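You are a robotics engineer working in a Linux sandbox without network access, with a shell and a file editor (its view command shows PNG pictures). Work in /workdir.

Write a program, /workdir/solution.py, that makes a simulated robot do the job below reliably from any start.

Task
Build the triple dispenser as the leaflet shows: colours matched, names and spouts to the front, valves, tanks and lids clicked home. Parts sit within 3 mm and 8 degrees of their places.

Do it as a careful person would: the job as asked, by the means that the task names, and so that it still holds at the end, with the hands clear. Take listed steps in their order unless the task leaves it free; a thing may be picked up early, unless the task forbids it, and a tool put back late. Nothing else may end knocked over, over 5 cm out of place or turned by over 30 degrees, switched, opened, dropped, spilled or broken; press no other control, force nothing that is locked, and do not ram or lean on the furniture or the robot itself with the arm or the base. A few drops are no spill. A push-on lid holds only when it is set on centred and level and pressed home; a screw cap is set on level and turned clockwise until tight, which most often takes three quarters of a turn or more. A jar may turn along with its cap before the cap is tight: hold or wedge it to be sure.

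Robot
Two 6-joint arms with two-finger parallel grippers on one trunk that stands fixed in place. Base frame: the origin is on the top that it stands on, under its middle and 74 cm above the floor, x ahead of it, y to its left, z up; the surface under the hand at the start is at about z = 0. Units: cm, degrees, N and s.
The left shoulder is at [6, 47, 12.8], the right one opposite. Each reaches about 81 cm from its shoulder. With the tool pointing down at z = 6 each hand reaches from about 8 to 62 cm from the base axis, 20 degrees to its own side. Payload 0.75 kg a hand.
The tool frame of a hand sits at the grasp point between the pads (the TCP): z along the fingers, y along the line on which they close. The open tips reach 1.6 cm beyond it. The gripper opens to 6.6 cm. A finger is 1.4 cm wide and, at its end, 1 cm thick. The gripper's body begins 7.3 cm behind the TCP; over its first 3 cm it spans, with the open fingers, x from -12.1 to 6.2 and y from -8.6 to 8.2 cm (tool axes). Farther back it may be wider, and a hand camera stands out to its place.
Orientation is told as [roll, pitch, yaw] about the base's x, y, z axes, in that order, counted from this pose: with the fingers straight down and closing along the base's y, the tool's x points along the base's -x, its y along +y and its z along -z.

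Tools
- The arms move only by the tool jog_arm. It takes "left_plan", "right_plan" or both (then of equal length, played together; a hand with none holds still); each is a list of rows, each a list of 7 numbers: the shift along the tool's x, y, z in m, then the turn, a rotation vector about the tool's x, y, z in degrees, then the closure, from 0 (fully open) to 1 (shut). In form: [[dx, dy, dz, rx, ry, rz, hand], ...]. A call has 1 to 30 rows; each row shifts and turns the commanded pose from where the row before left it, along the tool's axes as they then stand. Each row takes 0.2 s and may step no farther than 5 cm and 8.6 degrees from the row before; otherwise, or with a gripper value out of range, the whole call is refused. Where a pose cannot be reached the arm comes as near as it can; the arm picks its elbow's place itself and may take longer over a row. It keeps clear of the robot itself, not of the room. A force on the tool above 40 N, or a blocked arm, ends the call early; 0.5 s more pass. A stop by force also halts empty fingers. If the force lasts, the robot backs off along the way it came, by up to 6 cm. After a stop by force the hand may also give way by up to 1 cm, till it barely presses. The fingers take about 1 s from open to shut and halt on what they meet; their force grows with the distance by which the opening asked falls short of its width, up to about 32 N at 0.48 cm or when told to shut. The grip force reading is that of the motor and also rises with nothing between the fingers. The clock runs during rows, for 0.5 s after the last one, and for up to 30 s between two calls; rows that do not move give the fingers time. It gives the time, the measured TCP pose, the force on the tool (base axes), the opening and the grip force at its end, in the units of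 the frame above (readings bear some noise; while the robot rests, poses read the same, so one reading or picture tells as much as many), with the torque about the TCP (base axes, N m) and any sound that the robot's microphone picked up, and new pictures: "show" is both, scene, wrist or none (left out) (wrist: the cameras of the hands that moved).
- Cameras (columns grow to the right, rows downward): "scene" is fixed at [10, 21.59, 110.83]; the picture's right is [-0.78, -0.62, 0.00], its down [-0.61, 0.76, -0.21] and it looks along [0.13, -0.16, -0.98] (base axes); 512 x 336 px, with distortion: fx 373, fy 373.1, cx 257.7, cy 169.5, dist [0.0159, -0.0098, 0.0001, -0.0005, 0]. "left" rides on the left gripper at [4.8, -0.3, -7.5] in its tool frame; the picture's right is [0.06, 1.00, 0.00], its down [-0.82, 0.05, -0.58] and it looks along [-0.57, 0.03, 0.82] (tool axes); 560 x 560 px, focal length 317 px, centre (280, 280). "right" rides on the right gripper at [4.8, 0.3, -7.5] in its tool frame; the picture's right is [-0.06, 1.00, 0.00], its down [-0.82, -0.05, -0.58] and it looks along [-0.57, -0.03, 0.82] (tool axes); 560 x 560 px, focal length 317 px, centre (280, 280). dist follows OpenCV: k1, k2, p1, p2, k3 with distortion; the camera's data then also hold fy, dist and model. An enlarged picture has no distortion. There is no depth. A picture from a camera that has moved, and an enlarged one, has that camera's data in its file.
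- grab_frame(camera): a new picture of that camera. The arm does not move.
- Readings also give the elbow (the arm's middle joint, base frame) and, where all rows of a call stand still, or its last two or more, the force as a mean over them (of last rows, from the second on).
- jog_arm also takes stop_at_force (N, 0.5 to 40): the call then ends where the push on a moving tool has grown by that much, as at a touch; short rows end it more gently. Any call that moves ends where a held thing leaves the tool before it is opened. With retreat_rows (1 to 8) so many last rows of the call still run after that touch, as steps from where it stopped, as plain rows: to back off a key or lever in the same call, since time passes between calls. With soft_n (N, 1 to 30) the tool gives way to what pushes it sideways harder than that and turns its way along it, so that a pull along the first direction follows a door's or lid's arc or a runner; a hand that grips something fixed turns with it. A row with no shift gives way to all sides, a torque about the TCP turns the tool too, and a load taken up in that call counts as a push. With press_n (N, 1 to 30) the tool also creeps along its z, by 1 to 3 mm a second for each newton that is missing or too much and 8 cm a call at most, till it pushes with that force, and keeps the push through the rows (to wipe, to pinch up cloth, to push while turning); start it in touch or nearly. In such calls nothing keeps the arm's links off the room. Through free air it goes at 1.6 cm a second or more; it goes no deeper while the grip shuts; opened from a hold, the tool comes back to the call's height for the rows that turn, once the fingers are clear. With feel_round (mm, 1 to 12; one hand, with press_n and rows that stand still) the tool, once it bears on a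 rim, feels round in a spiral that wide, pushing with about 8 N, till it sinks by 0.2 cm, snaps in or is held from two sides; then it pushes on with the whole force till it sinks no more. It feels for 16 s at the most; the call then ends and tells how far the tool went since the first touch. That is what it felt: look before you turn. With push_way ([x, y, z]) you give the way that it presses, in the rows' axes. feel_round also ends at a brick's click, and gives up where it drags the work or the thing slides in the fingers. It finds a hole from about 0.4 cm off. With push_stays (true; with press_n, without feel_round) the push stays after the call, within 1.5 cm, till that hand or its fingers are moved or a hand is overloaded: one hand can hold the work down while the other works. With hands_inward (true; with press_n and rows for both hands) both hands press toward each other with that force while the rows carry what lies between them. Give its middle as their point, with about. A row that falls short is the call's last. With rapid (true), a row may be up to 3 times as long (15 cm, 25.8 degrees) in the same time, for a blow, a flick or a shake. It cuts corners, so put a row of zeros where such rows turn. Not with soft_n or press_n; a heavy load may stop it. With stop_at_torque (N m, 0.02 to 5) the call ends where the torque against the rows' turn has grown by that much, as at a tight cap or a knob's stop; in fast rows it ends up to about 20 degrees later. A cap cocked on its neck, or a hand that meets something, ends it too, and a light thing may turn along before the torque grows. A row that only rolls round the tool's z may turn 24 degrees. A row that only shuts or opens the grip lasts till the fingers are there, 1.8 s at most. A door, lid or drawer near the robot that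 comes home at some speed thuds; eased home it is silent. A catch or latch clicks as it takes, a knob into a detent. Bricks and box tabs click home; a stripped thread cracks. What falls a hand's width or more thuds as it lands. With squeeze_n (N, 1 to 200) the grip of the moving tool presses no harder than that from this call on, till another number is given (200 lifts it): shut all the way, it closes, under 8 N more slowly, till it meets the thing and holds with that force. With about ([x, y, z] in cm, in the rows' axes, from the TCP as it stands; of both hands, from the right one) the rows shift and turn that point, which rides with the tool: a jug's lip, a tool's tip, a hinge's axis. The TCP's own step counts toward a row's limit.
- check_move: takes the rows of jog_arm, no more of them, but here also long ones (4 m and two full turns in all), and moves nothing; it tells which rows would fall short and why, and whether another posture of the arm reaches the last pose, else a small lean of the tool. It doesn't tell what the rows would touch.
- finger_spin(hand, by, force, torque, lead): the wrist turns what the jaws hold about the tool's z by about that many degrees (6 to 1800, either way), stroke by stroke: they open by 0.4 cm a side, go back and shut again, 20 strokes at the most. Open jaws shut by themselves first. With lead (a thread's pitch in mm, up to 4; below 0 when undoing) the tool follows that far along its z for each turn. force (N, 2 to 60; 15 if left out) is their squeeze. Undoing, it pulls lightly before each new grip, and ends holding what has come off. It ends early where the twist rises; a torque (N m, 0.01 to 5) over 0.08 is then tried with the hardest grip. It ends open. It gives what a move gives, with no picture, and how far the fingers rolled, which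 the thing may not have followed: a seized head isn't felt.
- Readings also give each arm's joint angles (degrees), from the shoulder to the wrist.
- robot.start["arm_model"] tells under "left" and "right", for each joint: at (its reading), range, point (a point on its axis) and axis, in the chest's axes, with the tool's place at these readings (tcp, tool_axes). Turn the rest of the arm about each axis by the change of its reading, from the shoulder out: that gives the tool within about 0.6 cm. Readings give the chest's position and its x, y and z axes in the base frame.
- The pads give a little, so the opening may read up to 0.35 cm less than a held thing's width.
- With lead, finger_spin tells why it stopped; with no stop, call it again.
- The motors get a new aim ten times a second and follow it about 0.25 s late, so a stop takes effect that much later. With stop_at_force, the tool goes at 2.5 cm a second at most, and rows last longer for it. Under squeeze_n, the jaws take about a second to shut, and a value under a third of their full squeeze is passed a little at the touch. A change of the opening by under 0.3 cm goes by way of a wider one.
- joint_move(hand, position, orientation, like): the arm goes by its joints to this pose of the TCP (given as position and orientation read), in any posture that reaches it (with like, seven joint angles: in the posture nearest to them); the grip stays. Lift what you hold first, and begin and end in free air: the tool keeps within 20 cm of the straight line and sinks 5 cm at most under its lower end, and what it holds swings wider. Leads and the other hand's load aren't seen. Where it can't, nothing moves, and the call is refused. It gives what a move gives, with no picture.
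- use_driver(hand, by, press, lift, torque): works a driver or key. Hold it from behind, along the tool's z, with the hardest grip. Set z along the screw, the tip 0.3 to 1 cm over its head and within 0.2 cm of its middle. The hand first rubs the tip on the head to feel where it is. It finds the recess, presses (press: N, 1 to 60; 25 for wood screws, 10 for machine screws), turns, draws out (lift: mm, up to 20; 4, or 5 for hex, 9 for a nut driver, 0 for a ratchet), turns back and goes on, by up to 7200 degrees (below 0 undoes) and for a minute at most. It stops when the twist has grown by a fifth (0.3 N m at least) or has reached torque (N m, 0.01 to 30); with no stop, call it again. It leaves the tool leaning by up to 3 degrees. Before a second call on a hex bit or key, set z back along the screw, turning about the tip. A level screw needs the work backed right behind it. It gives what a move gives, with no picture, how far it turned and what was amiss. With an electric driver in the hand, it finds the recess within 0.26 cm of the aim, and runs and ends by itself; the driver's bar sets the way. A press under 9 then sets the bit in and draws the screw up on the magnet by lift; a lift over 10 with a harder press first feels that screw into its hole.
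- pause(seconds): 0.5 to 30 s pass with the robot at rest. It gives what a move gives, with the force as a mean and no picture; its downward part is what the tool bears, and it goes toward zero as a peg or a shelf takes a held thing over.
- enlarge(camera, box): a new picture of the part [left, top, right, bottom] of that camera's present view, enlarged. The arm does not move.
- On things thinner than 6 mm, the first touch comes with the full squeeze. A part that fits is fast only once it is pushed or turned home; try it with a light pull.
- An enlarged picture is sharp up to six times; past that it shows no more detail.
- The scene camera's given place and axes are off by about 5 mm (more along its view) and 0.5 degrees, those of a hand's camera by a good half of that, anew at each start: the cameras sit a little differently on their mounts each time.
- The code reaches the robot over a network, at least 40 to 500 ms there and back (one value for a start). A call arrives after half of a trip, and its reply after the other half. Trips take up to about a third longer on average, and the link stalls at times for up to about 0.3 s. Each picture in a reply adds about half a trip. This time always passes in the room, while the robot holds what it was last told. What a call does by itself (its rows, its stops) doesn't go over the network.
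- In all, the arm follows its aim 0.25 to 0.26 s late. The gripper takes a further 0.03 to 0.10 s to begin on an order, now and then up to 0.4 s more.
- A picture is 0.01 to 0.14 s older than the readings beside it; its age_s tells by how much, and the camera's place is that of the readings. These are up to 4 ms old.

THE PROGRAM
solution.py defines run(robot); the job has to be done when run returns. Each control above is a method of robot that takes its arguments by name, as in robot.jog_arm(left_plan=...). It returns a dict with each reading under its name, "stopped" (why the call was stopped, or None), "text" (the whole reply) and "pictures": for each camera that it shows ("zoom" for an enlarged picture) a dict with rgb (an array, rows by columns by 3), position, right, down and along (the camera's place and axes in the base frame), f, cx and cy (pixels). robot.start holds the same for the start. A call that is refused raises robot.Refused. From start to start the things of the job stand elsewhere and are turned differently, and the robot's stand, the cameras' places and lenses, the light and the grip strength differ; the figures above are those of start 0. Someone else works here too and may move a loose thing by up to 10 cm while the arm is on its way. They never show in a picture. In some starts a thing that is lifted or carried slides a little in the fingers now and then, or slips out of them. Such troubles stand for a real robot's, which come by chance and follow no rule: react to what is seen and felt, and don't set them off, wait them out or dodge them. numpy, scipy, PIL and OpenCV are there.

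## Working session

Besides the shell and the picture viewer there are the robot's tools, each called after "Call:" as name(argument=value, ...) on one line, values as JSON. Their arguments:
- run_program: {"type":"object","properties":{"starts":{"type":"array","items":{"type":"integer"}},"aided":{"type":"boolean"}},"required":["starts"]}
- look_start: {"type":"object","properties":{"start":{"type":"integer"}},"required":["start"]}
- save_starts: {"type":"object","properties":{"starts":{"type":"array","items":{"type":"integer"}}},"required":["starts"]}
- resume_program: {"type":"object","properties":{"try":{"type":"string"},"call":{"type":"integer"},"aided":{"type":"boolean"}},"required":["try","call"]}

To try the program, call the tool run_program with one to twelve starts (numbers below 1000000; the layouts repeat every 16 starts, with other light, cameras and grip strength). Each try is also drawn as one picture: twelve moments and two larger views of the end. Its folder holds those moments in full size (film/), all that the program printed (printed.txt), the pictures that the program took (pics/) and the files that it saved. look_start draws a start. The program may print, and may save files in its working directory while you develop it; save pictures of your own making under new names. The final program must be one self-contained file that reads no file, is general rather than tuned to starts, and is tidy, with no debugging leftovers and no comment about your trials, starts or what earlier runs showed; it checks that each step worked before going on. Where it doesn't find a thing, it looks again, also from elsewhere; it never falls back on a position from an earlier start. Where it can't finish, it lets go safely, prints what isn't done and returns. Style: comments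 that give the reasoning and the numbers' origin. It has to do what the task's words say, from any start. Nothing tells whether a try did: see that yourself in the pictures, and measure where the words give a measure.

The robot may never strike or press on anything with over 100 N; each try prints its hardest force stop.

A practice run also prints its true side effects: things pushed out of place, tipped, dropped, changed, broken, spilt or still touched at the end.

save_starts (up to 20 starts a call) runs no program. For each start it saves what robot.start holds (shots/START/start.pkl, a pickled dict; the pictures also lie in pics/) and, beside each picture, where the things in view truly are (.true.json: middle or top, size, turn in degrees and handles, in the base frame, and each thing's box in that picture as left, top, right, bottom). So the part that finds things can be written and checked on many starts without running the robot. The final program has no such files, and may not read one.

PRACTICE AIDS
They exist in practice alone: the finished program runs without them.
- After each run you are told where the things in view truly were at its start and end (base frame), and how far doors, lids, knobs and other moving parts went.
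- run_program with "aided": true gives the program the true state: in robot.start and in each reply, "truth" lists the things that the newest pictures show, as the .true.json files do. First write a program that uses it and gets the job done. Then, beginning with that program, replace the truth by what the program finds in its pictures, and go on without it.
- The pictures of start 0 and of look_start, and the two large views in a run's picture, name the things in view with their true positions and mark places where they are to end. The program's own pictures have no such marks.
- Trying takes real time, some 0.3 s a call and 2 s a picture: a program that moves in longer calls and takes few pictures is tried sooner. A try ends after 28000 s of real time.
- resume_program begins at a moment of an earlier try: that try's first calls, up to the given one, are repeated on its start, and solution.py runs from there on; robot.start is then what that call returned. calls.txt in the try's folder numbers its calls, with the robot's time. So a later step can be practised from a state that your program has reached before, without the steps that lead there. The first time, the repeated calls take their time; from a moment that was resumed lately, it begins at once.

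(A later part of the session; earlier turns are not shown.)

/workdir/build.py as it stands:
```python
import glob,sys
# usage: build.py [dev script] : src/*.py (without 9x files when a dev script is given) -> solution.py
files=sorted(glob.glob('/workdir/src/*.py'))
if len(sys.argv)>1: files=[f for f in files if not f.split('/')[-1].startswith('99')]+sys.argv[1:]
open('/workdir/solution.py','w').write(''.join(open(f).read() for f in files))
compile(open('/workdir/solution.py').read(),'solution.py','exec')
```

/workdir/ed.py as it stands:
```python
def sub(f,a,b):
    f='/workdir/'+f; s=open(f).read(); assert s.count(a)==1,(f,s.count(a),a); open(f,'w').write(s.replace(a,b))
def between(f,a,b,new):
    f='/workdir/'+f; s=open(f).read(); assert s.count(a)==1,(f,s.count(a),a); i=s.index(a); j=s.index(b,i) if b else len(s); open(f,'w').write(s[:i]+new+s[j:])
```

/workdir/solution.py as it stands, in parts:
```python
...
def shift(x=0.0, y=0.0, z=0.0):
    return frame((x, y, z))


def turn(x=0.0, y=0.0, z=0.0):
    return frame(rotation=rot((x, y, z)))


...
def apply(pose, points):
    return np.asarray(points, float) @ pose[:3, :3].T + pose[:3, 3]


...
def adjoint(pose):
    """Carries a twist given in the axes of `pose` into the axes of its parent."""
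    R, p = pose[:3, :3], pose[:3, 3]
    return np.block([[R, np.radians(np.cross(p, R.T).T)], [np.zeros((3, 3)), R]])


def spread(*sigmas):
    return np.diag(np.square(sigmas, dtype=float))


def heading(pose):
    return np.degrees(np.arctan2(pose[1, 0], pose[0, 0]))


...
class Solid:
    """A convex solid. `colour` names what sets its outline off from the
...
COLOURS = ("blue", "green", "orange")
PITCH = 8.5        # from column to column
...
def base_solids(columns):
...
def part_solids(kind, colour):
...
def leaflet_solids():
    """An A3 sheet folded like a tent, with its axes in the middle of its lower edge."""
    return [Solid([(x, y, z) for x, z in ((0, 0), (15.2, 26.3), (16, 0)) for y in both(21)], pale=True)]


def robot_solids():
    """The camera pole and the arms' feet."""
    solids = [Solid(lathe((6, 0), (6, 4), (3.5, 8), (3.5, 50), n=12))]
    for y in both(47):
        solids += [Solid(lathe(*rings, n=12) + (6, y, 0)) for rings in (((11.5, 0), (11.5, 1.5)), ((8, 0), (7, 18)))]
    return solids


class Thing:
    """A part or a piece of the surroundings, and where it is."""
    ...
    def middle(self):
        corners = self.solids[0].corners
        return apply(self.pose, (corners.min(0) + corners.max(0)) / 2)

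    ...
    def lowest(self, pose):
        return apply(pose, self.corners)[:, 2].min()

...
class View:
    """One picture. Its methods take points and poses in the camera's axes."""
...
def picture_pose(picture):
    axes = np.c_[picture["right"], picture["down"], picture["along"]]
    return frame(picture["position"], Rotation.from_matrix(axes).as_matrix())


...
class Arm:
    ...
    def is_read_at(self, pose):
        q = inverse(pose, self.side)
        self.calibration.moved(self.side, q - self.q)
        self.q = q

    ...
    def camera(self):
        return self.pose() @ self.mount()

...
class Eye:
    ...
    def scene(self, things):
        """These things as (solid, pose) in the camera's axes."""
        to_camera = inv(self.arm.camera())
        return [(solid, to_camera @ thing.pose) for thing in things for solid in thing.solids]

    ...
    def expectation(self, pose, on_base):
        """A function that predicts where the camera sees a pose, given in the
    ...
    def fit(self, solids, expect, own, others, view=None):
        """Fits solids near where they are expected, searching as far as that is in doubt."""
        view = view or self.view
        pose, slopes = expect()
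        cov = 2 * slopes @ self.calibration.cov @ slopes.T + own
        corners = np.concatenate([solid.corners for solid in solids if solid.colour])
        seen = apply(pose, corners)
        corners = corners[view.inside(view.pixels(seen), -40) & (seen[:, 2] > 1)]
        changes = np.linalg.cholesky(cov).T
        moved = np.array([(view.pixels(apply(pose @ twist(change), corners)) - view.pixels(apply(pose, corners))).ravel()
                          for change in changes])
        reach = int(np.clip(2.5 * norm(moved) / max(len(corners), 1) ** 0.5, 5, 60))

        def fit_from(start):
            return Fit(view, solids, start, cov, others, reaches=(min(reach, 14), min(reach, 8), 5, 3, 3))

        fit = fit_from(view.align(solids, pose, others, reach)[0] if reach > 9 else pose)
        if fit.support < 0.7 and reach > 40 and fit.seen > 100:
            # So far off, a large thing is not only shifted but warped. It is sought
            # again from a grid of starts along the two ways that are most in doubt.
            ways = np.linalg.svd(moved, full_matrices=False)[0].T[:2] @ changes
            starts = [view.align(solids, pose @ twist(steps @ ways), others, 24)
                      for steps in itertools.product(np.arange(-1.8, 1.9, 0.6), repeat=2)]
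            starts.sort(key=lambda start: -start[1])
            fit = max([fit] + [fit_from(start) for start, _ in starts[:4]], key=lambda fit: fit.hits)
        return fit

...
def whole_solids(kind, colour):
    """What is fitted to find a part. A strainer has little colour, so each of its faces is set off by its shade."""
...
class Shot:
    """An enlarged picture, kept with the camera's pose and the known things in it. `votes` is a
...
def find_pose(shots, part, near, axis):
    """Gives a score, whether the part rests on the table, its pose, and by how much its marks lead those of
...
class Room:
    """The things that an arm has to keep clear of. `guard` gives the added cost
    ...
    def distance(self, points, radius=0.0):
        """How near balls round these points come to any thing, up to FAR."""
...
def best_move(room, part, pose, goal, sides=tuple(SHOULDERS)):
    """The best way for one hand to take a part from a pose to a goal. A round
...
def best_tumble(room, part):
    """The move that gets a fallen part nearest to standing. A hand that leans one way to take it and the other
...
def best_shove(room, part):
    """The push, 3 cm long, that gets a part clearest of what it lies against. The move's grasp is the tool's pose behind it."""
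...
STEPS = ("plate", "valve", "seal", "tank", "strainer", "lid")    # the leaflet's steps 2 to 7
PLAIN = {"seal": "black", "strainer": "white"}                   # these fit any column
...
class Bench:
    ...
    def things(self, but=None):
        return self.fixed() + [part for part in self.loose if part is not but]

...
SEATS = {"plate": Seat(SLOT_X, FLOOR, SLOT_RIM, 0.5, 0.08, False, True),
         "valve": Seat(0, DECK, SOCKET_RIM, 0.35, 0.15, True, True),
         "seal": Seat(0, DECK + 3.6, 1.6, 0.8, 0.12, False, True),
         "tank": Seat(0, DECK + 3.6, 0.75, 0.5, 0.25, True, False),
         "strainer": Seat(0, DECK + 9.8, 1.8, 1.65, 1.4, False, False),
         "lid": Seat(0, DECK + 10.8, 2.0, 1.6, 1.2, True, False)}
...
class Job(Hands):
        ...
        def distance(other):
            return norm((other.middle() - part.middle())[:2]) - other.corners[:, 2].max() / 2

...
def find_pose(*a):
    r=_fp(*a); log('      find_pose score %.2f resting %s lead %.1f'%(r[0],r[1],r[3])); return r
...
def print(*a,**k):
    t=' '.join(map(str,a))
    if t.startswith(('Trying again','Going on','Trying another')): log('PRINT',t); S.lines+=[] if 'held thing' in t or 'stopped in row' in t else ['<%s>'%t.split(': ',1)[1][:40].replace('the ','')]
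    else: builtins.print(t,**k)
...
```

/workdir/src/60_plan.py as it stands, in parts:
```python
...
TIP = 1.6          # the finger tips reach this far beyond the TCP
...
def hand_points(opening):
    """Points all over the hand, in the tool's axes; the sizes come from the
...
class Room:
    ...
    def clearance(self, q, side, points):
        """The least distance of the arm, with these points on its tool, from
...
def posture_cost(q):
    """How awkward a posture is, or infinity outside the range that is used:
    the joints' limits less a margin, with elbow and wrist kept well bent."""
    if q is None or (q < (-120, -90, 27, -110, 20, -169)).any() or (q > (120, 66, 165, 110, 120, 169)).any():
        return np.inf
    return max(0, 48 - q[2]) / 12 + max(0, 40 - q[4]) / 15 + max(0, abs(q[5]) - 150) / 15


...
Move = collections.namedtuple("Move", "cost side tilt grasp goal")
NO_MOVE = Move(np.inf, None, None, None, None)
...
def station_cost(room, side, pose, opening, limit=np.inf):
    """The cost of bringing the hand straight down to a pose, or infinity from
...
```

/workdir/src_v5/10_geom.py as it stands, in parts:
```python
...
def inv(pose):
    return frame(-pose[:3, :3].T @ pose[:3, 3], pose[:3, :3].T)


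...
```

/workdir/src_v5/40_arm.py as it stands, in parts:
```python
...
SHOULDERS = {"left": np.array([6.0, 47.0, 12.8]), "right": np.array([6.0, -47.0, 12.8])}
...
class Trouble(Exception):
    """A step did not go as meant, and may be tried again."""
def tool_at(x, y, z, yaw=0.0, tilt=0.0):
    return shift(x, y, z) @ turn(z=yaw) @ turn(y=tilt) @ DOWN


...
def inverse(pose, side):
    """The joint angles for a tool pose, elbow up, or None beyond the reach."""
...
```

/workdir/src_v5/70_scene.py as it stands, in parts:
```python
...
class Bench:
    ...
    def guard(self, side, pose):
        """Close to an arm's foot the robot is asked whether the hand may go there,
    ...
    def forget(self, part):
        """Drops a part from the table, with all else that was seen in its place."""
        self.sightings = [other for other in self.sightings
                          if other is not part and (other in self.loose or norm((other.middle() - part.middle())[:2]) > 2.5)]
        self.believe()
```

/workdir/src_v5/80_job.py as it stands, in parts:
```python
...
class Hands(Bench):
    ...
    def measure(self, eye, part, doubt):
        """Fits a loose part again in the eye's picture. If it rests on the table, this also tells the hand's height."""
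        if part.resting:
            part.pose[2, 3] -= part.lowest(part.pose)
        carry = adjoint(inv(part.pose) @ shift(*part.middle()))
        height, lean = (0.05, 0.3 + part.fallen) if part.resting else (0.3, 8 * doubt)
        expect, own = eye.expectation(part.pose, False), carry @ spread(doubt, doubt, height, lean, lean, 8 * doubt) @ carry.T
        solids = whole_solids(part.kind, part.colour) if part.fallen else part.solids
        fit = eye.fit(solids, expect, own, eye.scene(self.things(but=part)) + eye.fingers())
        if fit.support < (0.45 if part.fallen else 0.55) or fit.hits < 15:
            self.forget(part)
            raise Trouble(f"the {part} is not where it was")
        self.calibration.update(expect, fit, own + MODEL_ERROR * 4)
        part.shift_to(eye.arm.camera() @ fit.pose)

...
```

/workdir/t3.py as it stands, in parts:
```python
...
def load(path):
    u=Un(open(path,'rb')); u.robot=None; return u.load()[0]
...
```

```bash
cd /workdir; cat ts.py; ls runs/052_start170 | grep -v -E "^(o|x)[0-9]" ; ls runs/052_start170/pics | tail -3; grep -n "seat\|seal" runs/052_start178/detail.txt | grep -E "seated|DONE|SECURED|press_top|^[0-9]+:==" | cut -c1-200 | head -40
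```

```text
exec(open('/workdir/solution.py').read())
cols=dict(zip(COLOURS,(PITCH,0,-PITCH)))
fixed=[Thing("robot",None,np.eye(4),robot_solids()),Thing('d',None,shift(31.5,15,0),base_solids(cols)),Thing('l',None,shift(52.4,12,0),leaflet_solids())]
room=Room(fixed,lambda s,p:0.)
for kind,r,p in [('tank',(90,0,0),(51,13)),('tank',(90,0,0),(36.85,13)),('tank',(0,90,0),(24,.1)),('lid',(90,0,0),(50.8,13)),('lid',(0,180,0),(49.7,13)),('lid',(0,180,0),(37.2,13)),('strainer',(0,180,0),(36.8,13)),('strainer',(73,0,0),(36.8,13)),('seal',(0,0,0),(35.8,13)),('seal',(0,90,0),(30,-7))]:
    part=Thing(kind,PLAIN.get(kind,'green'),shift(*p)@turn(*r)); part.pose[2,3]=-part.lowest(part.pose); part.fallen=True; t0=time.time()
    m=best_tumble(room,part); s=best_shove(room,part)
    print(kind,r,'gap %.2f'%room.distance(apply(part.pose,part.corners)),'tumble',m.side,'%.1f'%m.cost,'shove',s.side,'%.1f'%s.cost,s.tilt,s.side and (apply(part.pose@s.grasp,(0,0,TIP))-part.middle(),(s.goal-part.pose)[:3,3]),'%.0fs'%(time.time()-t0))
calls.txt
detail.txt
film
film.png
pics
printed.txt
solution.py
state_plate.pkl
state_seal.pkl
state_tank.pkl
state_valve.pkl
799_zoom.png
801_right.json
801_right.png
68:      fit 16 seated plate -0.26 c82 10 0.80 [-0.00 -0.01  0.05  0.65  0.13  0.02] [0.08 0.09 0.14]
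71:      fit 18 seated plate -0.20 c85 27 0.96 [ 0.01  0.01 -0.01 -0.08  0.77 -0.00] [0.09 0.07 0.10]
109:      fit 27 seated plate -0.25 c112 7 1.00 [-0.01 -0.01  0.02  0.21 -0.68 -0.23] [0.08 0.09 0.26]
112:      fit 29 seated plate -0.21 c115 28 0.96 [-0.00  0.01  0.00  0.04  0.19 -0.17] [0.08 0.07 0.10]
161:      fit 38 seated plate -0.27 c152 9 1.00 [ 0.00  0.01  0.01 -0.58 -0.19  0.08] [0.08 0.09 0.16]
164:      fit 40 seated plate -0.18 c155 26 0.92 [ 0.01  0.02 -0.05 -0.06  0.66  0.06] [0.09 0.07 0.10]
274:== seal [47.13 60.17] left tilt 0 cost 0.0 -> blue t387 c241 [-42.33   4.34 113.47   0.00  62.20  -2.71]
300:== seal [59.29 55.36] left tilt 0 cost 0.0 -> orange t440 c272 [-57.42  27.48  78.74   0.00  73.78   2.20]
333:      fit 77 seated seal 0.06 c300 40 1.00 [ 0.04  0.01 -0.09  0.01  0.21 -0.01] [0.03 0.03 0.08]
335:      fit 79 seated seal -0.07 c303 29 0.93 [ 0.05  0.03 -0.00  0.67  0.68  0.01] [0.08 0.05 0.09]
337:== seal [47.56 56.19] left tilt 0 cost 0.0 -> blue t485 c303 [-42.34   4.34 113.46   0.00  62.20  -2.71]
382:      fit 92 seated seal 0.12 c340 40 1.00 [ 0.07  0.00 -0.08 -0.06  0.58 -0.08] [0.03 0.03 0.08]
384:      fit 94 seated seal -0.05 c343 32 0.88 [ 0.06  0.03  0.03  0.53  0.92 -0.03] [0.08 0.05 0.09]
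386:== seal [47.24 28.84] left tilt 0 cost 0.0 -> green t538 c343 [-51.09  14.92  98.61   0.00  66.47   8.59]
431:      fit 106 seated seal 2.39 c377 38 1.00 [ 0.03 -0.01  0.83  1.84  1.33  0.07] [0.02 0.03 0.12]
433:      fit 108 seated seal 2.38 c380 30 1.00 [ 0.09 -0.01  0.78  8.82  7.53 -0.01] [0.08 0.05 0.07]
434: = press_top seal c380
447:      fit 111 seated seal 0.04 c391 37 1.00 [ 0.04 -0.01 -0.07  0.34  0.23  0.10] [0.03 0.04 0.10]
449:      fit 113 seated seal -0.09 c394 32 0.84 [ 0.04  0.02  0.04 -0.03  0.44  0.07] [0.08 0.05 0.10]
485:      fit 124 seated tank -0.02 c422 64 0.98 [-0.02 -0.01 -0.00  0.14  0.20 -0.08] [0.03 0.08 0.03]
487:      fit 126 seated tank -0.04 c425 63 0.97 [ 0.06 -0.03  0.02  0.13  0.05  0.14] [0.07 0.05 0.05]
518:      fit 132 seated tank inf c451 58 0.12 [-0.02  0.03 -0.34 -3.99  0.29  0.05] [0.06 0.10 0.20]
520:      fit 134 seated tank inf c454 64 0.02 [-0.03 -0.03  0.00  2.50 -2.43 -0.01] [0.10 0.10 0.40]
600:      fit 156 seated tank 0.09 c542 62 0.97 [-0.01  0.00  0.06  0.12  0.45 -0.14] [0.08 0.08 0.03]
602:      fit 158 seated tank -0.00 c545 64 0.97 [ 0.03 -0.01  0.04  0.09  0.69 -0.09] [0.07 0.05 0.04]
651:      fit 169 seated tank -0.05 c582 62 0.87 [-0.01  0.01  0.01  0.40  0.17 -0.07] [0.09 0.08 0.04]
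653:      fit 171 seated tank 0.03 c585 64 0.94 [-0.00 -0.05  0.05 -0.10  0.29 -0.03] [0.07 0.05 0.04]
707:      fit 184 seated strainer 0.14 c626 126 0.90 [ 0.00 -0.05  0.08  0.00  0.14  0.03] [0.03 0.05 0.04]
709:      fit 186 seated strainer 0.02 c629 88 0.97 [ 0.03 -0.04  0.07  0.05  0.03  0.07] [0.07 0.05 0.07]
743:      fit 196 seated strainer 0.08 c656 123 0.88 [0.06 0.01 0.05 0.12 0.22 0.08] [0.04 0.05 0.05]
745:      fit 198 seated strainer 0.01 c659 87 0.99 [ 0.06 -0.02  0.07 -0.01  0.08  0.06] [0.07 0.05 0.07]
779:      fit 207 seated strainer 0.30 c686 131 0.95 [ 0.07  0.02  0.12 -0.30  0.17  0.34] [0.03 0.04 0.03]
781:      fit 209 seated strainer 0.10 c689 87 0.98 [ 0.06  0.03  0.10 -0.26  0.22 -0.06] [0.05 0.07 0.07]
820:      fit 218 seated lid 0.01 c721 60 0.98 [-0.00 -0.01  0.04  0.38 -0.28  0.02] [0.03 0.03 0.04]
822:      fit 220 seated lid -0.05 c724 48 1.00 [-0.00 -0.02  0.04  0.42  0.59 -0.02] [0.05 0.04 0.06]
897:      fit 234 seated lid 0.26 c786 71 0.99 [-0.02  0.04  0.11 -0.23  0.36 -0.14] [0.02 0.03 0.03]
899:      fit 236 seated lid 0.24 c789 48 1.00 [-0.02  0.03  0.13 -0.22  0.01 -0.15] [0.05 0.04 0.06]
947:      fit 246 seated lid 0.25 c827 63 0.98 [-0.04  0.00  0.11 -0.01 -0.55  0.14] [0.03 0.03 0.04]
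949:      fit 248 seated lid 0.16 c830 48 1.00 [-0.05  0.00  0.10 -0.09 -0.00  0.11] [0.05 0.04 0.06]
```

```bash
cd /workdir
cat > tl.py <<'E'
import sys,random,time
exec(open('/workdir/solution.py').read())
rnd=random.Random(int(sys.argv[1]))
cols=dict(zip(COLOURS,(PITCH,0,-PITCH)))
cases=[('plate',(0,90,0)),('valve',(0,90,0)),('valve',(90,0,0)),('valve',(0,142,0)),('valve',(0,0,0)),('tank',(0,90,0)),('tank',(0,90,0)),('tank',(0,0,0)),('strainer',(0,73,0)),('lid',(0,90,0)),('lid',(0,180,0)),('lid',(0,0,0)),('seal',(0,0,0))]
stuck=0;n=0
for where in sys.argv[2].split(','):
  for kind,r in cases:
    bx,by=rnd.choice((31.5,36.5)),rnd.choice((0,5,10,15))
    leaf=shift(bx+rnd.uniform(16,23),by+rnd.uniform(-10,10))@turn(z=rnd.uniform(-6,6))
    done=STEPS[:STEPS.index(kind)]
    sol=base_solids(cols)+[Solid(apply(shift(SEATS[k].x,y,SEATS[k].z),s.corners)) for k in done for c,y in cols.items() for s in part_solids(k,PLAIN.get(k,c))]
    fixed=[Thing("robot",None,np.eye(4),robot_solids()),Thing('d',None,shift(bx,by,0),sol),Thing('l',None,leaf,leaflet_solids())]
    room=Room(fixed,lambda s,p:0.)
    part=Thing(kind,PLAIN.get(kind,'green'),np.eye(4))
    att=turn(z=rnd.uniform(0,360))@turn(*r); att[2,3]=-part.lowest(att)
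    if where=='leaf': p0,d=apply(leaf,(-8,rnd.uniform(-17,17),0)),leaf[:3,0]
    elif where=='back': p0,d=np.array([bx+9.5,by+rnd.uniform(-11,11),0]),np.array([-1.,0,0])
    elif where=='front': p0,d=np.array([bx-18,by+rnd.uniform(-11,11),0]),np.array([1.,0,0])
    else: s=rnd.choice((-1,1)); p0,d=np.array([bx+rnd.uniform(-10,2),by+s*20,0]),np.array([0,-s,0.])
    t=0
    while Room(fixed[1:],None).distance(apply(shift(*p0+t*d)@att,part.corners))>0.15 and t<20: t+=.1
    part.pose=shift(*p0+t*d)@att; part.fallen=any(r); out=[]; t0=time.time(); p0=part.middle()
    for k in range(4):
        if part.fallen: m=best_tumble(room,part)
        else: m=best_move(room,part,part.pose,part.pose)
        if m.side: out.append('%s take c%.1f t%d'%(m.side[0],m.cost,m.tilt)); break
        m=best_shove(room,part)
        if not m.side: out.append('STUCK'); stuck+=1; break
        out.append('shove %s c%.1f t%d %s'%(m.side[0],m.cost,m.tilt,np.round((m.goal-part.pose)[:2,3],1))); part.pose=m.goal
    else: stuck+=1; out.append('ENDLESS')
    n+=1
    print(where,kind,r,np.round(p0[:2]),' | '.join(out),'%.0fs'%(time.time()-t0),flush=True)
print(stuck,'of',n)
E
python3 build.py; (timeout 550 python3 tl.py 1 leaf,back > /tmp/a.txt 2>&1 &  timeout 550 python3 tl.py 2 leaf,side,front > /tmp/b.txt 2>&1; wait); cat /tmp/a.txt /tmp/b.txt
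```

```text
leaf plate (0, 90, 0) [46.  9.] l take c15.2 t-16 1s
leaf valve (0, 90, 0) [45.  3.] shove l c2.7 t-16 [-2.8 -1. ] | r take c3.0 t40 7s
leaf valve (90, 0, 0) [ 56. -13.] r take c3.8 t32 2s
leaf valve (0, 142, 0) [ 51. -18.] r take c9.9 t0 2s
leaf valve (0, 0, 0) [51. 25.] shove l c1.7 t0 [-3.  0.] | l take c0.3 t0 5s
leaf tank (0, 90, 0) [51. 14.] l take c9.6 t0 2s
leaf tank (0, 90, 0) [52. 24.] l take c4.0 t32 2s
leaf tank (0, 0, 0) [47. 16.] l take c0.0 t0 0s
leaf strainer (0, 73, 0) [48. 25.] l take c6.5 t-24 3s
leaf lid (0, 90, 0) [54. -4.] r take c5.7 t-32 3s
leaf lid (0, 180, 0) [53. -1.] r take c13.9 t-32 4s
leaf lid (0, 0, 0) [48. 27.] l take c0.5 t0 0s
leaf seal (0, 0, 0) [50. 16.] l take c2.2 t8 0s
back plate (0, 90, 0) [37. 21.] l take c14.0 t0 1s
back valve (0, 90, 0) [38. 24.] l take c3.7 t40 2s
back valve (90, 0, 0) [42. 23.] shove l c1.1 t0 [3. 0.] | l take c3.2 t40 10s
back valve (0, 142, 0) [43.  8.] l take c11.2 t0 2s
back valve (0, 0, 0) [38.  9.] shove l c1.7 t0 [2.8 1. ] | l take c0.0 t0 5s
back tank (0, 90, 0) [43.  2.] shove l c4.1 t-16 [2.8 1. ] | l take c6.1 t8 9s
back tank (0, 90, 0) [43.  1.] shove r c3.6 t16 [3. 0.] | r take c6.6 t16 9s
back tank (0, 0, 0) [37. -5.] r take c0.1 t0 0s
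back strainer (0, 73, 0) [38. 22.] shove l c5.2 t-16 [ 1.5 -2.6] | l take c3.9 t16 14s
back lid (0, 90, 0) [37. 27.] l take c6.9 t40 3s
back lid (0, 180, 0) [42.  9.] l take c14.0 t24 6s
back lid (0, 0, 0) [42. -9.] r take c6.1 t24 1s
back seal (0, 0, 0) [36.  2.] l take c7.0 t16 1s
0 of 26
leaf plate (0, 90, 0) [46. -1.] l take c15.1 t-24 1s
leaf valve (0, 90, 0) [49.  2.] l take c5.0 t32 2s
leaf valve (90, 0, 0) [52. 39.] l take c9.9 t0 2s
leaf valve (0, 142, 0) [57.  0.] shove l c7.0 t-32 [-1.5 -2.6] | r take c17.1 t-48 7s
leaf valve (0, 0, 0) [52. -6.] shove r c4.1 t-16 [-2.3  1.9] | r take c1.4 t-16 5s
leaf tank (0, 90, 0) [56. 14.] shove l c4.8 t32 [-3.  0.] | l take c9.7 t-8 7s
leaf tank (0, 90, 0) [56. -9.] r take c4.5 t32 2s
leaf tank (0, 0, 0) [54. 35.] l take c0.1 t0 0s
leaf strainer (0, 73, 0) [55.  9.] l take c2.3 t-32 2s
leaf lid (0, 90, 0) [58.  1.] l take c5.7 t-40 2s
leaf lid (0, 180, 0) [55. 23.] l take c12.6 t32 4s
leaf lid (0, 0, 0) [56. -1.] r take c3.9 t-32 0s
leaf seal (0, 0, 0) [56.  5.] l take c3.9 t-40 0s
side plate (0, 90, 0) [ 24. -15.] shove r c5.3 t0 [ 2.8 -1. ] | r take c12.0 t-16 10s
side valve (0, 90, 0) [26. 15.] l take c3.5 t40 2s
side valve (90, 0, 0) [ 22. -11.] r take c3.0 t40 1s
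side valve (0, 142, 0) [28. 15.] l take c10.6 t0 2s
side valve (0, 0, 0) [37. 32.] l take c0.1 t0 0s
side tank (0, 90, 0) [29. -2.] r take c3.4 t32 2s
side tank (0, 90, 0) [27. 32.] l take c5.2 t16 2s
side tank (0, 0, 0) [ 28. -15.] r take c0.0 t0 0s
side strainer (0, 73, 0) [27.  0.] r take c5.2 t16 3s
side lid (0, 90, 0) [30. 14.] l take c11.3 t-16 3s
side lid (0, 180, 0) [33. -5.] r take c12.1 t32 7s
side lid (0, 0, 0) [ 28. -10.] r take c2.7 t8 1s
side seal (0, 0, 0) [35.  1.] r take c3.7 t-8 1s
front plate (0, 90, 0) [23. 16.] l take c4.8 t40 1s
front valve (0, 90, 0) [18. -9.] r take c3.3 t-48 2s
front valve (90, 0, 0) [23.  7.] l take c2.8 t40 2s
front valve (0, 142, 0) [19. -1.] l take c9.5 t0 2s
front valve (0, 0, 0) [23. 12.] shove l c-0.0 t0 [-3.  0.] | l take c0.0 t0 5s
front tank (0, 90, 0) [16.  7.] l take c4.0 t32 2s
front tank (0, 90, 0) [22.  9.] l take c4.3 t24 2s
front tank (0, 0, 0) [23. 10.] l take c0.0 t0 0s
front strainer (0, 73, 0) [24. 13.] l take c6.8 t-16 2s
front lid (0, 90, 0) [24. 16.] l take c11.6 t0 3s
front lid (0, 180, 0) [23. 17.] l take c11.4 t32 6s
front lid (0, 0, 0) [18. 17.] l take c0.4 t0 0s
front seal (0, 0, 0) [19.  1.] l take c2.6 t-16 1s
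0 of 39
```

```bash
cd /workdir; sed -e 's/bx,by=rnd.choice((31.5,36.5)),rnd.choice((0,5,10,15))/bx,by=36.5,rnd.choice((0,5,10))/' -e 's/rnd.uniform(16,23),by+rnd.uniform(-10,10)/rnd.uniform(20,23),by+rnd.uniform(-3,3)/' -e 's/rnd.uniform(-17,17)/rnd.uniform(-8,8)/' tl.py > tl2.py
sed -i "s/^cases=.*/cases=[('plate',(0,90,0)),('plate',(0,0,0)),('valve',(0,90,0)),('valve',(90,0,0)),('valve',(90,0,0)),('valve',(90,0,0)),('valve',(0,142,0)),('valve',(0,0,0)),('valve',(0,0,0)),('tank',(0,90,0)),('tank',(0,90,0)),('strainer',(0,73,0)),('lid',(0,90,0)),('lid',(0,180,0)),('lid',(0,0,0)),('seal',(0,0,0))]/" tl2.py
(timeout 550 python3 tl2.py 1 leaf,leaf > /tmp/a.txt 2>&1 &  timeout 550 python3 tl2.py 2 leaf,leaf > /tmp/b.txt 2>&1; wait); cat /tmp/a.txt /tmp/b.txt | grep -E "STUCK|ENDL| of |shove"
```

```text
leaf valve (0, 90, 0) [56. 13.] shove l c3.5 t32 [-3.  0.] | l take c3.0 t40 6s
leaf valve (90, 0, 0) [57. 12.] shove l c5.3 t-16 [-1.5 -2.6] | l take c10.8 t-24 7s
leaf valve (0, 0, 0) [57. 11.] shove l c4.1 t32 [-3.  0.] | l take c2.3 t-24 4s
leaf valve (0, 0, 0) [56. 15.] shove l c3.6 t-16 [-2.8  1. ] | l take c0.4 t0 4s
leaf tank (0, 90, 0) [55.  2.] shove l c6.6 t-32 [-1.5 -2.6] | r take c4.3 t40 4s
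leaf tank (0, 90, 0) [56.  9.] shove l c4.2 t-32 [-2.8  1. ] | r take c12.7 t-48 4s
0 of 32
leaf valve (90, 0, 0) [55. -1.] shove r c6.2 t-32 [-1.5  2.6] | r take c5.7 t40 6s
leaf valve (90, 0, 0) [57. 11.] shove l c5.1 t-32 [-2.3 -1.9] | r take c4.2 t-56 6s
leaf valve (90, 0, 0) [56.  2.] shove l c6.6 t-32 [-1.5 -2.6] | shove r c2.8 t-32 [-2.3  1.9] | r take c3.0 t40 12s
leaf valve (0, 142, 0) [54. 10.] shove l c3.4 t32 [-3.  0.] | l take c11.5 t-8 5s
leaf valve (0, 0, 0) [57.  9.] shove l c4.4 t-32 [-2.8  1. ] | l take c2.9 t-24 4s
leaf tank (0, 90, 0) [55.  3.] shove l c4.7 t-32 [-2.3 -1.9] | l take c4.1 t32 5s
leaf lid (0, 90, 0) [58.  1.] shove l c7.4 t-32 [-1.5 -2.6] | l take c5.7 t32 5s
0 of 32
```

```bash
cd /workdir; cat fv.py | head -30
```

```text
import sys,glob,pickle
exec(open('/workdir/solution.py').read())
tiles=[]; n=-1; args=sys.argv[1:]
for f in sorted(glob.glob('runs/045_*/drops.pkl')):
    done=[]
    for r in pickle.load(open(f,'rb')):
        n+=1
        if n in (1,51,52,53): continue
        t=r['truth']; part=Thing(r['kind'],r['colour'],np.eye(4))
        if args and r['kind'] not in args and str(n) not in args:
            done.append(Thing(r['kind'],r['colour'],np.eye(4),[Solid(lathe((2.6,-1.5),(2.6,1.5),n=10)+t['centre'],'white' if r['kind']=='strainer' else r['colour'])] if r['kind']!='seal' else None)); continue
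        known=[Thing(k,c,p,[Solid(*s) for s in ss]) for k,c,p,ss in r['known'] if k!='junk']+done
        shots=[]; col=part.colour; t0=time.time()
        for s in r['shots'][:3+('4' in args or 1)]:
            v=View(dict(rgb=s['image'],f=s['f'],cx=s['centre'][0]+.5,cy=s['centre'][1]+.5),100.)
            others=[(so,inv(s['camera'])@th.pose) for th in known for so in th.solids]+[(so,s['fingers']) for so in finger_solids(6.6,.12)]
            shots.append(Shot(v,s['camera'],others,col))
        score,_,pose,lead=find_pose(shots,part,np.array(t['centre'])+np.random.RandomState(n).uniform(-1.5,1.5,3),np.array([0,0,.01]))
        part.pose=pose; done.append(part)
        c=apply(pose,(part.corners.min(0)+part.corners.max(0))/2); tilt=angle_between(pose[:3,2],(0,0,1))
        bad=norm(c-t['centre'])>1.3 or (abs(tilt-t['tilt'])>6 and r['kind']!='seal')
        if bad or args or score<.6 or (lead<1 and r['kind']!='seal') or abs(tilt-t['tilt'])%180>3: print(n,part,'score %.2f lead %.1f'%(score,lead),'tilt %.0f/%d'%(tilt,t['tilt']),c-t['centre'],'low %.2f'%apply(pose,part.corners)[:,2].min(),'%.1fs'%(time.time()-t0),'BAD'*bool(bad))
        print(end='%.2f '%score)
        if bad or args:
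            row=[]
            for s in shots:
                im=bgr(s.view)
                for so in part.solids: cv2.polylines(im,[(cv2.convexHull(s.view.pixels(apply(inv(s.camera)@pose,so.corners)).astype(np.float32))).astype(np.int32)],True,(0,0,255),2)
                row.append(cv2.resize(im,(150,150),interpolation=cv2.INTER_AREA))
            row+=[cv2.cvtColor(cv2.resize(((s.votes+1)*127).astype(np.uint8),(150,150)),cv2.COLOR_GRAY2BGR) for s in shots]
```

```bash
cd /workdir; cat > t179.py <<'E'
import sys,pickle,types,time
exec(open('/workdir/solution.py').read())
sys.modules['sol']=types.ModuleType('sol')
for _c in (Job,Ear,Arm,Eye,View,Thing,Solid,Calibration): setattr(sys.modules['sol'],_c.__name__,_c)
class Un(pickle.Unpickler):
    def persistent_load(s,k): return None if k=='robot' else np.ones((560,560,3),np.float32)
def load_job(f): return Un(open(f,'rb')).load()[0]
def load_shots(f):
    kind,col,near,truth,shots=pickle.load(open(f,'rb'))
    out=[]
    for jpg,ff,c,cam,others in shots:
        v=View(dict(rgb=cv2.imdecode(jpg,1),f=ff,cx=c[0]+.5,cy=c[1]+.5),100.)
        out.append(Shot(v,cam,[(Solid(*s),p) for s,p in others],col))
    return Thing(kind,col,np.eye(4)),near,out
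if __name__=='__main__':
    job=load_job('runs/052_start179/state_valve.pkl')
    part,near,shots=load_shots('runs/052_start179/x0284.pkl')
    sc,rest,pose,lead=find_pose(shots,part,near,np.array([0,0,.01]))
    part.pose=pose; part.fallen=True; part.pose[2,3]-=part.lowest(pose)
    leaf=job.surroundings[1]; print(leaf.pose[:2,3],heading(leaf.pose),part.middle(),part.pose[:3,:3].round(2))
    room=Room(job.things(),lambda s,p:0.)
    print('gap',room.distance(apply(part.pose,part.corners)), 'leaf',Room([leaf],None).distance(apply(part.pose,part.corners)), 'rev',Room([part],None).distance(apply(leaf.pose,np.c_[np.zeros(200),np.linspace(-21,21,200),np.zeros(200)])))
    for p in job.loose: print(p,p.pose[:2,3].round(1),end='; ')
    room=Room(job.fixed(),lambda s,p:0.)
    t0=time.time();m=best_tumble(room,part); s=best_shove(room,part); print(m.side,s.side,s.cost,s.tilt,s.side and (s.goal-part.pose)[:3,3],time.time()-t0)
E
python3 t179.py
```

```text
[56.82719539 17.31912415] -0.07921312794248823 [55.18718931 12.45214138  2.31538147] [[ 0.98 -0.    0.19]
 [ 0.19  0.   -0.98]
 [ 0.    1.    0.01]]
gap -0.22330009710766238 leaf -0.22330009710766238 rev 0.0046828118221378945
strainer [13.  16.4]; green lid [44.2 -4.7]; strainer [ 56.9 -18.8]; green valve [30.1 28.3]; strainer [20.6  6. ]; blue tank [47.9 38.1]; orange tank [45.6 26.2]; blue valve [21.1 38.2]; orange lid [ 32.3 -16. ]; blue lid [ 42.7 -30.3]; seal [38.4 34.7]; green tank [35.7 53.6]; seal [37.3 26. ]; seal [54.  49.2]; None None inf None None 3.6295430660247803
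```

```bash
cd /workdir; cat > e.py <<'E'
from ed import *
between('src/60_plan.py','def best_shove(room, part):','ZZZZ','''def best_shove(room, part):
    """The push, 3 cm long, that gets a part clearest of what it lies against. The move's grasp is the tool's
    pose behind it. The tips go as low as there is room for them, so that the part slides rather than tips."""
    body, corners, best = Room([part], None), apply(part.pose, part.corners), NO_MOVE
    fingers, top = hand_points(0.0)[hand_points(0.0)[:, 2] > -4], corners[:, 2].max()
    for bearing in range(0, 360, 20):
        way = turn(z=bearing)[:3, 0]
        before, soon, after = (room.distance(corners + far * way) for far in (0, 1, 3))
        if soon < before - 0.1 or after < before + 1:
            continue
        for depth, yaw, tilt in itertools.product((3.2, 1.8, 1.2, 0.7), range(0, 360, 45), (0, -16, 16, -32, 32, -48, 48)):
            cost = 2 * (Room.FAR - after) + abs(tilt) / 12 - depth
            if cost >= best.cost or depth > top - 0.15:
                continue
            tool = tool_at(*part.middle()[:2], top - depth, bearing + yaw, tilt) @ shift(z=-TIP)
            sweep = np.concatenate([apply(tool, fingers) + (0, 0, height) for height in range(4)])
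            tool = shift(*-way * next(back for back in np.arange(0, 20, 0.2) if body.distance(sweep - back * way) > 0.3)) @ tool
            for side in SHOULDERS:
                total = cost + part.failures[side, tilt]
                total += max(station_cost(room, side, shift(*far * way) @ tool, 0.0, best.cost - total) for far in (0, 3.3))
                if total < best.cost and room.guard(side, tool) < np.inf:
                    best = Move(total, side, tilt, inv(part.pose) @ tool, shift(*3 * way) @ part.pose)
    return best
''')
E
cat ed.py
```

```text
def sub(f,a,b):
    f='/workdir/'+f; s=open(f).read(); assert s.count(a)==1,(f,s.count(a),a); open(f,'w').write(s.replace(a,b))
def between(f,a,b,new):
    f='/workdir/'+f; s=open(f).read(); assert s.count(a)==1,(f,s.count(a),a); i=s.index(a); j=s.index(b,i) if b else len(s); open(f,'w').write(s[:i]+new+s[j:])
```

```bash
cd /workdir; sed -i "s/'ZZZZ'/None/" e.py; python3 e.py; python3 build.py; python3 t179.py | tail -1
```

```text
strainer [13.  16.4]; green lid [44.2 -4.7]; strainer [ 56.9 -18.8]; green valve [30.1 28.3]; strainer [20.6  6. ]; blue tank [47.9 38.1]; orange tank [45.6 26.2]; blue valve [21.1 38.2]; orange lid [ 32.3 -16. ]; blue lid [ 42.7 -30.3]; seal [38.4 34.7]; green tank [35.7 53.6]; seal [37.3 26. ]; seal [54.  49.2]; None None inf None None 14.132994174957275
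```

```bash
cd /workdir; cat > t.py <<'E'
exec(open('t179.py').read().split("if __name__")[0])
job=load_job('runs/052_start179/state_valve.pkl')
part,near,shots=load_shots('runs/052_start179/x0284.pkl')
sc,rest,pose,lead=find_pose(shots,part,near,np.array([0,0,.01]))
part.pose=pose; part.fallen=True; part.pose[2,3]-=part.lowest(pose)
room=Room(job.fixed(),lambda s,p:0.)
body, corners = Room([part], None), apply(part.pose, part.corners)
fingers, top = hand_points(0.0)[hand_points(0.0)[:, 2] > -4], corners[:, 2].max()
for bearing in range(0,360,20):
    way = turn(z=bearing)[:3, 0]
    b=[room.distance(corners + far * way) for far in (0, 1, 3)]
    if b[1]<b[0]-.1: continue
    res=[]
    for depth, yaw, tilt in itertools.product((3.2, 1.8, 1.2, 0.7), range(0, 360, 45), (0, -16, 16, -32, 32, -48, 48)):
        tool = tool_at(*part.middle()[:2], top - depth, bearing + yaw, tilt) @ shift(z=-TIP)
        sweep = np.concatenate([apply(tool, fingers) + (0, 0, height) for height in range(4)])
        tool = shift(*-way * next(back for back in np.arange(0, 20, 0.2) if body.distance(sweep - back * way) > 0.3)) @ tool
        for side in SHOULDERS:
            q=inverse(tool,side)
            if posture_cost(q)<9: res.append((round(room.clearance(q,side,hand_points(0.))[0],2),depth,yaw,tilt,side,posture_cost(inverse(shift(z=4)@tool,side))))
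    print(bearing,np.round(b,2),len(res),sorted(res)[-2:])
E
python3 t.py
```

```text
0 [-0.22 -0.22 -1.24] 150 [(np.float64(4.0), 3.2, 270, 16, 'left', inf), (np.float64(4.0), 3.2, 315, 0, 'left', 0.0)]
20 [-0.22 -0.22 -1.09] 132 [(np.float64(4.0), 3.2, 270, -16, 'left', 0.0), (np.float64(4.0), 3.2, 270, 0, 'left', np.float64(0.503196955980318))]
40 [-0.22 -0.22 -0.63] 103 [(np.float64(4.0), 3.2, 270, -16, 'left', 0.0), (np.float64(4.0), 3.2, 315, -16, 'left', 0.0)]
60 [-0.22 -0.22 -0.22] 71 [(np.float64(4.0), 1.8, 270, -32, 'left', np.float64(0.013456104396700634)), (np.float64(4.0), 1.8, 270, -16, 'left', 0.0)]
80 [-0.22 -0.22 -0.22] 74 [(np.float64(3.4), 0.7, 90, 32, 'left', 0.0), (np.float64(3.5), 0.7, 270, -32, 'left', 0.0)]
100 [-0.22 -0.22 -0.22] 56 [(np.float64(2.39), 0.7, 270, -32, 'left', 0.0), (np.float64(2.54), 0.7, 270, -48, 'left', 0.0)]
120 [-0.22 -0.22  0.58] 48 [(np.float64(1.04), 0.7, 45, 16, 'left', inf), (np.float64(1.38), 0.7, 270, -48, 'left', np.float64(1.1813660551263254))]
140 [-0.22 -0.06  1.27] 38 [(np.float64(-0.03), 0.7, 45, 48, 'left', 0.0), (np.float64(-0.03), 0.7, 225, -48, 'left', 0.0)]
160 [-0.22  0.09  1.72] 44 [(np.float64(-0.96), 0.7, 180, -32, 'left', 0.0), (np.float64(-0.79), 0.7, 0, 16, 'left', inf)]
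180 [-0.22  0.15  1.88] 54 [(np.float64(-0.71), 0.7, 180, -16, 'left', inf), (np.float64(-0.57), 0.7, 0, 16, 'left', inf)]
200 [-0.22  0.09  1.72] 50 [(np.float64(-0.8), 0.7, 0, 32, 'left', np.float64(0.22866474201484147)), (np.float64(-0.8), 0.7, 180, -32, 'left', np.float64(0.22866474201484147))]
220 [-0.22 -0.06  1.27] 84 [(np.float64(-0.2), 0.7, 90, -48, 'left', np.float64(0.9758289231265768)), (np.float64(-0.2), 0.7, 270, 48, 'left', np.float64(0.9758289231265809))]
240 [-0.22 -0.22  0.57] 56 [(np.float64(0.87), 0.7, 90, -32, 'left', np.float64(0.05389820904805826)), (np.float64(0.95), 0.7, 135, -48, 'left', 0.0)]
260 [-0.22 -0.22 -0.22] 124 [(np.float64(2.37), 0.7, 270, 32, 'left', 0.0), (np.float64(2.55), 0.7, 90, -48, 'left', np.float64(0.8906226922600733))]
280 [-0.22 -0.22 -0.22] 122 [(np.float64(3.4), 0.7, 270, 32, 'left', 0.0), (np.float64(3.42), 0.7, 90, -32, 'left', 0.0)]
300 [-0.22 -0.22 -0.22] 132 [(np.float64(4.0), 1.2, 225, 16, 'left', np.float64(0.4851039214106189)), (np.float64(4.0), 1.2, 270, 16, 'left', 0.0)]
320 [-0.22 -0.22 -0.64] 138 [(np.float64(4.0), 3.2, 225, 16, 'left', 0.0), (np.float64(4.0), 3.2, 270, 16, 'left', 0.0)]
340 [-0.22 -0.22 -1.09] 142 [(np.float64(4.0), 3.2, 315, -32, 'left', 0.0), (np.float64(4.0), 3.2, 315, -16, 'left', 0.0)]
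```

```bash
cd /workdir; cat > e.py <<'E'
from ed import *
sub('src/60_plan.py','after < before + 1:','after < before + 0.6:')
sub('src/80_job.py','''            self.forget(part)
            raise Trouble(f"the {part} is not where it was")''','''            # A fallen part stays known, so that the next try is from another side.
            part.suspect = part.fallen
            if not part.fallen:
                self.forget(part)
            raise Trouble(f"the {part} is not where it was")''')
E
python3 e.py; python3 build.py; python3 t179.py | tail -1; ls runs/052_start170/pics | grep -E "^64[5-9]"; grep -n "" runs/052_start170/calls.txt | sed -n 645,650p | cut -c1-200
```

```text
strainer [13.  16.4]; green lid [44.2 -4.7]; strainer [ 56.9 -18.8]; green valve [30.1 28.3]; strainer [20.6  6. ]; blue tank [47.9 38.1]; orange tank [45.6 26.2]; blue valve [21.1 38.2]; orange lid [ 32.3 -16. ]; blue lid [ 42.7 -30.3]; seal [38.4 34.7]; green tank [35.7 53.6]; seal [37.3 26. ]; seal [54.  49.2]; None left 7.550986153769085 -16 [-1.5        -2.59807621  0.        ] 17.849061489105225
645_left.json
645_left.png
647_left.json
647_left.png
645:645 1197.6 s enlarge
646:646 1205.0 s jog_arm
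647:647 1205.2 s grab_frame
648:648 1206.8 s jog_arm
649:649 1209.9 s jog_arm
650:650 1210.1 s grab_frame
```

```bash
cd /workdir; cat > t.py <<'E'
exec(open('t179.py').read().split("if __name__")[0])
import json
job=load_job('runs/052_start170/state_tank.pkl')
part,near,shots=load_shots('runs/052_start170/x0645.pkl')
sc,rest,pose,lead=find_pose(shots,part,near,np.array([0,0,.01]))
part.pose=pose; part.fallen=True; part.resting=rest; print(part.middle())
j=json.load(open('runs/052_start170/pics/647_left.json')); print(j)
import glob; print(sorted(glob.glob('runs/052_start170/pics/64*')))
E
python3 t.py
```

```text
[56.40224407 -2.53966689  4.64488674]
{'position': [32.94, 5.05, 25.28], 'right': [0.8451, 0.5324, 0.0494], 'down': [0.308, -0.5602, 0.769], 'along': [0.4371, -0.6345, -0.6374], 'f': 317.0, 'cx': 280.0, 'cy': 280.0, 'age_s': 0.041}
['runs/052_start170/pics/642_left.json', 'runs/052_start170/pics/642_left.png', 'runs/052_start170/pics/644_left.json', 'runs/052_start170/pics/644_left.png', 'runs/052_start170/pics/645_left.json', 'runs/052_start170/pics/645_left.png', 'runs/052_start170/pics/647_left.json', 'runs/052_start170/pics/647_left.png']
```

```bash
cd /workdir; cat > t.py <<'E'
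exec(open('t179.py').read().split("if __name__")[0])
import json,glob
job=load_job('runs/052_start170/state_tank.pkl')
part,near,shots=load_shots('runs/052_start170/x0645.pkl')
sc,rest,pose,lead=find_pose(shots,part,near,np.array([0,0,.01]))
ref=cv2.imread('runs/052_start170/o167.jpg',0).astype(float)
c=[]
for f in glob.glob('runs/052_start170/pics/*_right.png'):
    c.append((np.corrcoef(cv2.imread(f,0).ravel(),ref.ravel())[0,1],f))
c.sort(); print(c[-3:]); f=c[-1][1]
pic=json.load(open(f[:-3]+'json')); pic['rgb']=cv2.imread(f)[:,:,::-1]
eye=job.eyes['right']; arm=eye.arm
arm.is_read_at(picture_pose(pic)@inv(arm.nominal_mount)); eye.view=View(pic,eye.white); arm.opening=6.6
part.pose=pose; part.fallen=True; part.resting=rest
doubt=.7
carry = adjoint(inv(part.pose) @ shift(*part.middle()))
expect, own = eye.expectation(part.pose, False), carry @ spread(doubt, doubt, .3, 8*doubt, 8*doubt, 8 * doubt) @ carry.T
solids = whole_solids(part.kind, part.colour)
fit = eye.fit(solids, expect, own, eye.scene(job.fixed()) + eye.fingers())
print(fit.seen,fit.support,(arm.camera()@fit.pose)[:3,3],part.pose[:3,3])
E
python3 t.py; sed -i 's/fit.seen > 100/fit.seen > 60/' solution.py; python3 t.py
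```

```text
[(np.float64(0.8666343634825169), 'runs/052_start170/pics/722_right.png'), (np.float64(0.9057360274459482), 'runs/052_start170/pics/742_right.png'), (np.float64(0.9988520637166381), 'runs/052_start170/pics/702_right.png')]
93 0.053763440860215055 [58.23493316 -4.27054477  6.0711998 ] [59.13734543 -2.47556999  7.56295326]
[(np.float64(0.8666343634825169), 'runs/052_start170/pics/722_right.png'), (np.float64(0.9057360274459482), 'runs/052_start170/pics/742_right.png'), (np.float64(0.9988520637166381), 'runs/052_start170/pics/702_right.png')]
107 0.8691588785046729 [59.27887731 -2.49502194  7.6857166 ] [59.13734543 -2.47556999  7.56295326]
```

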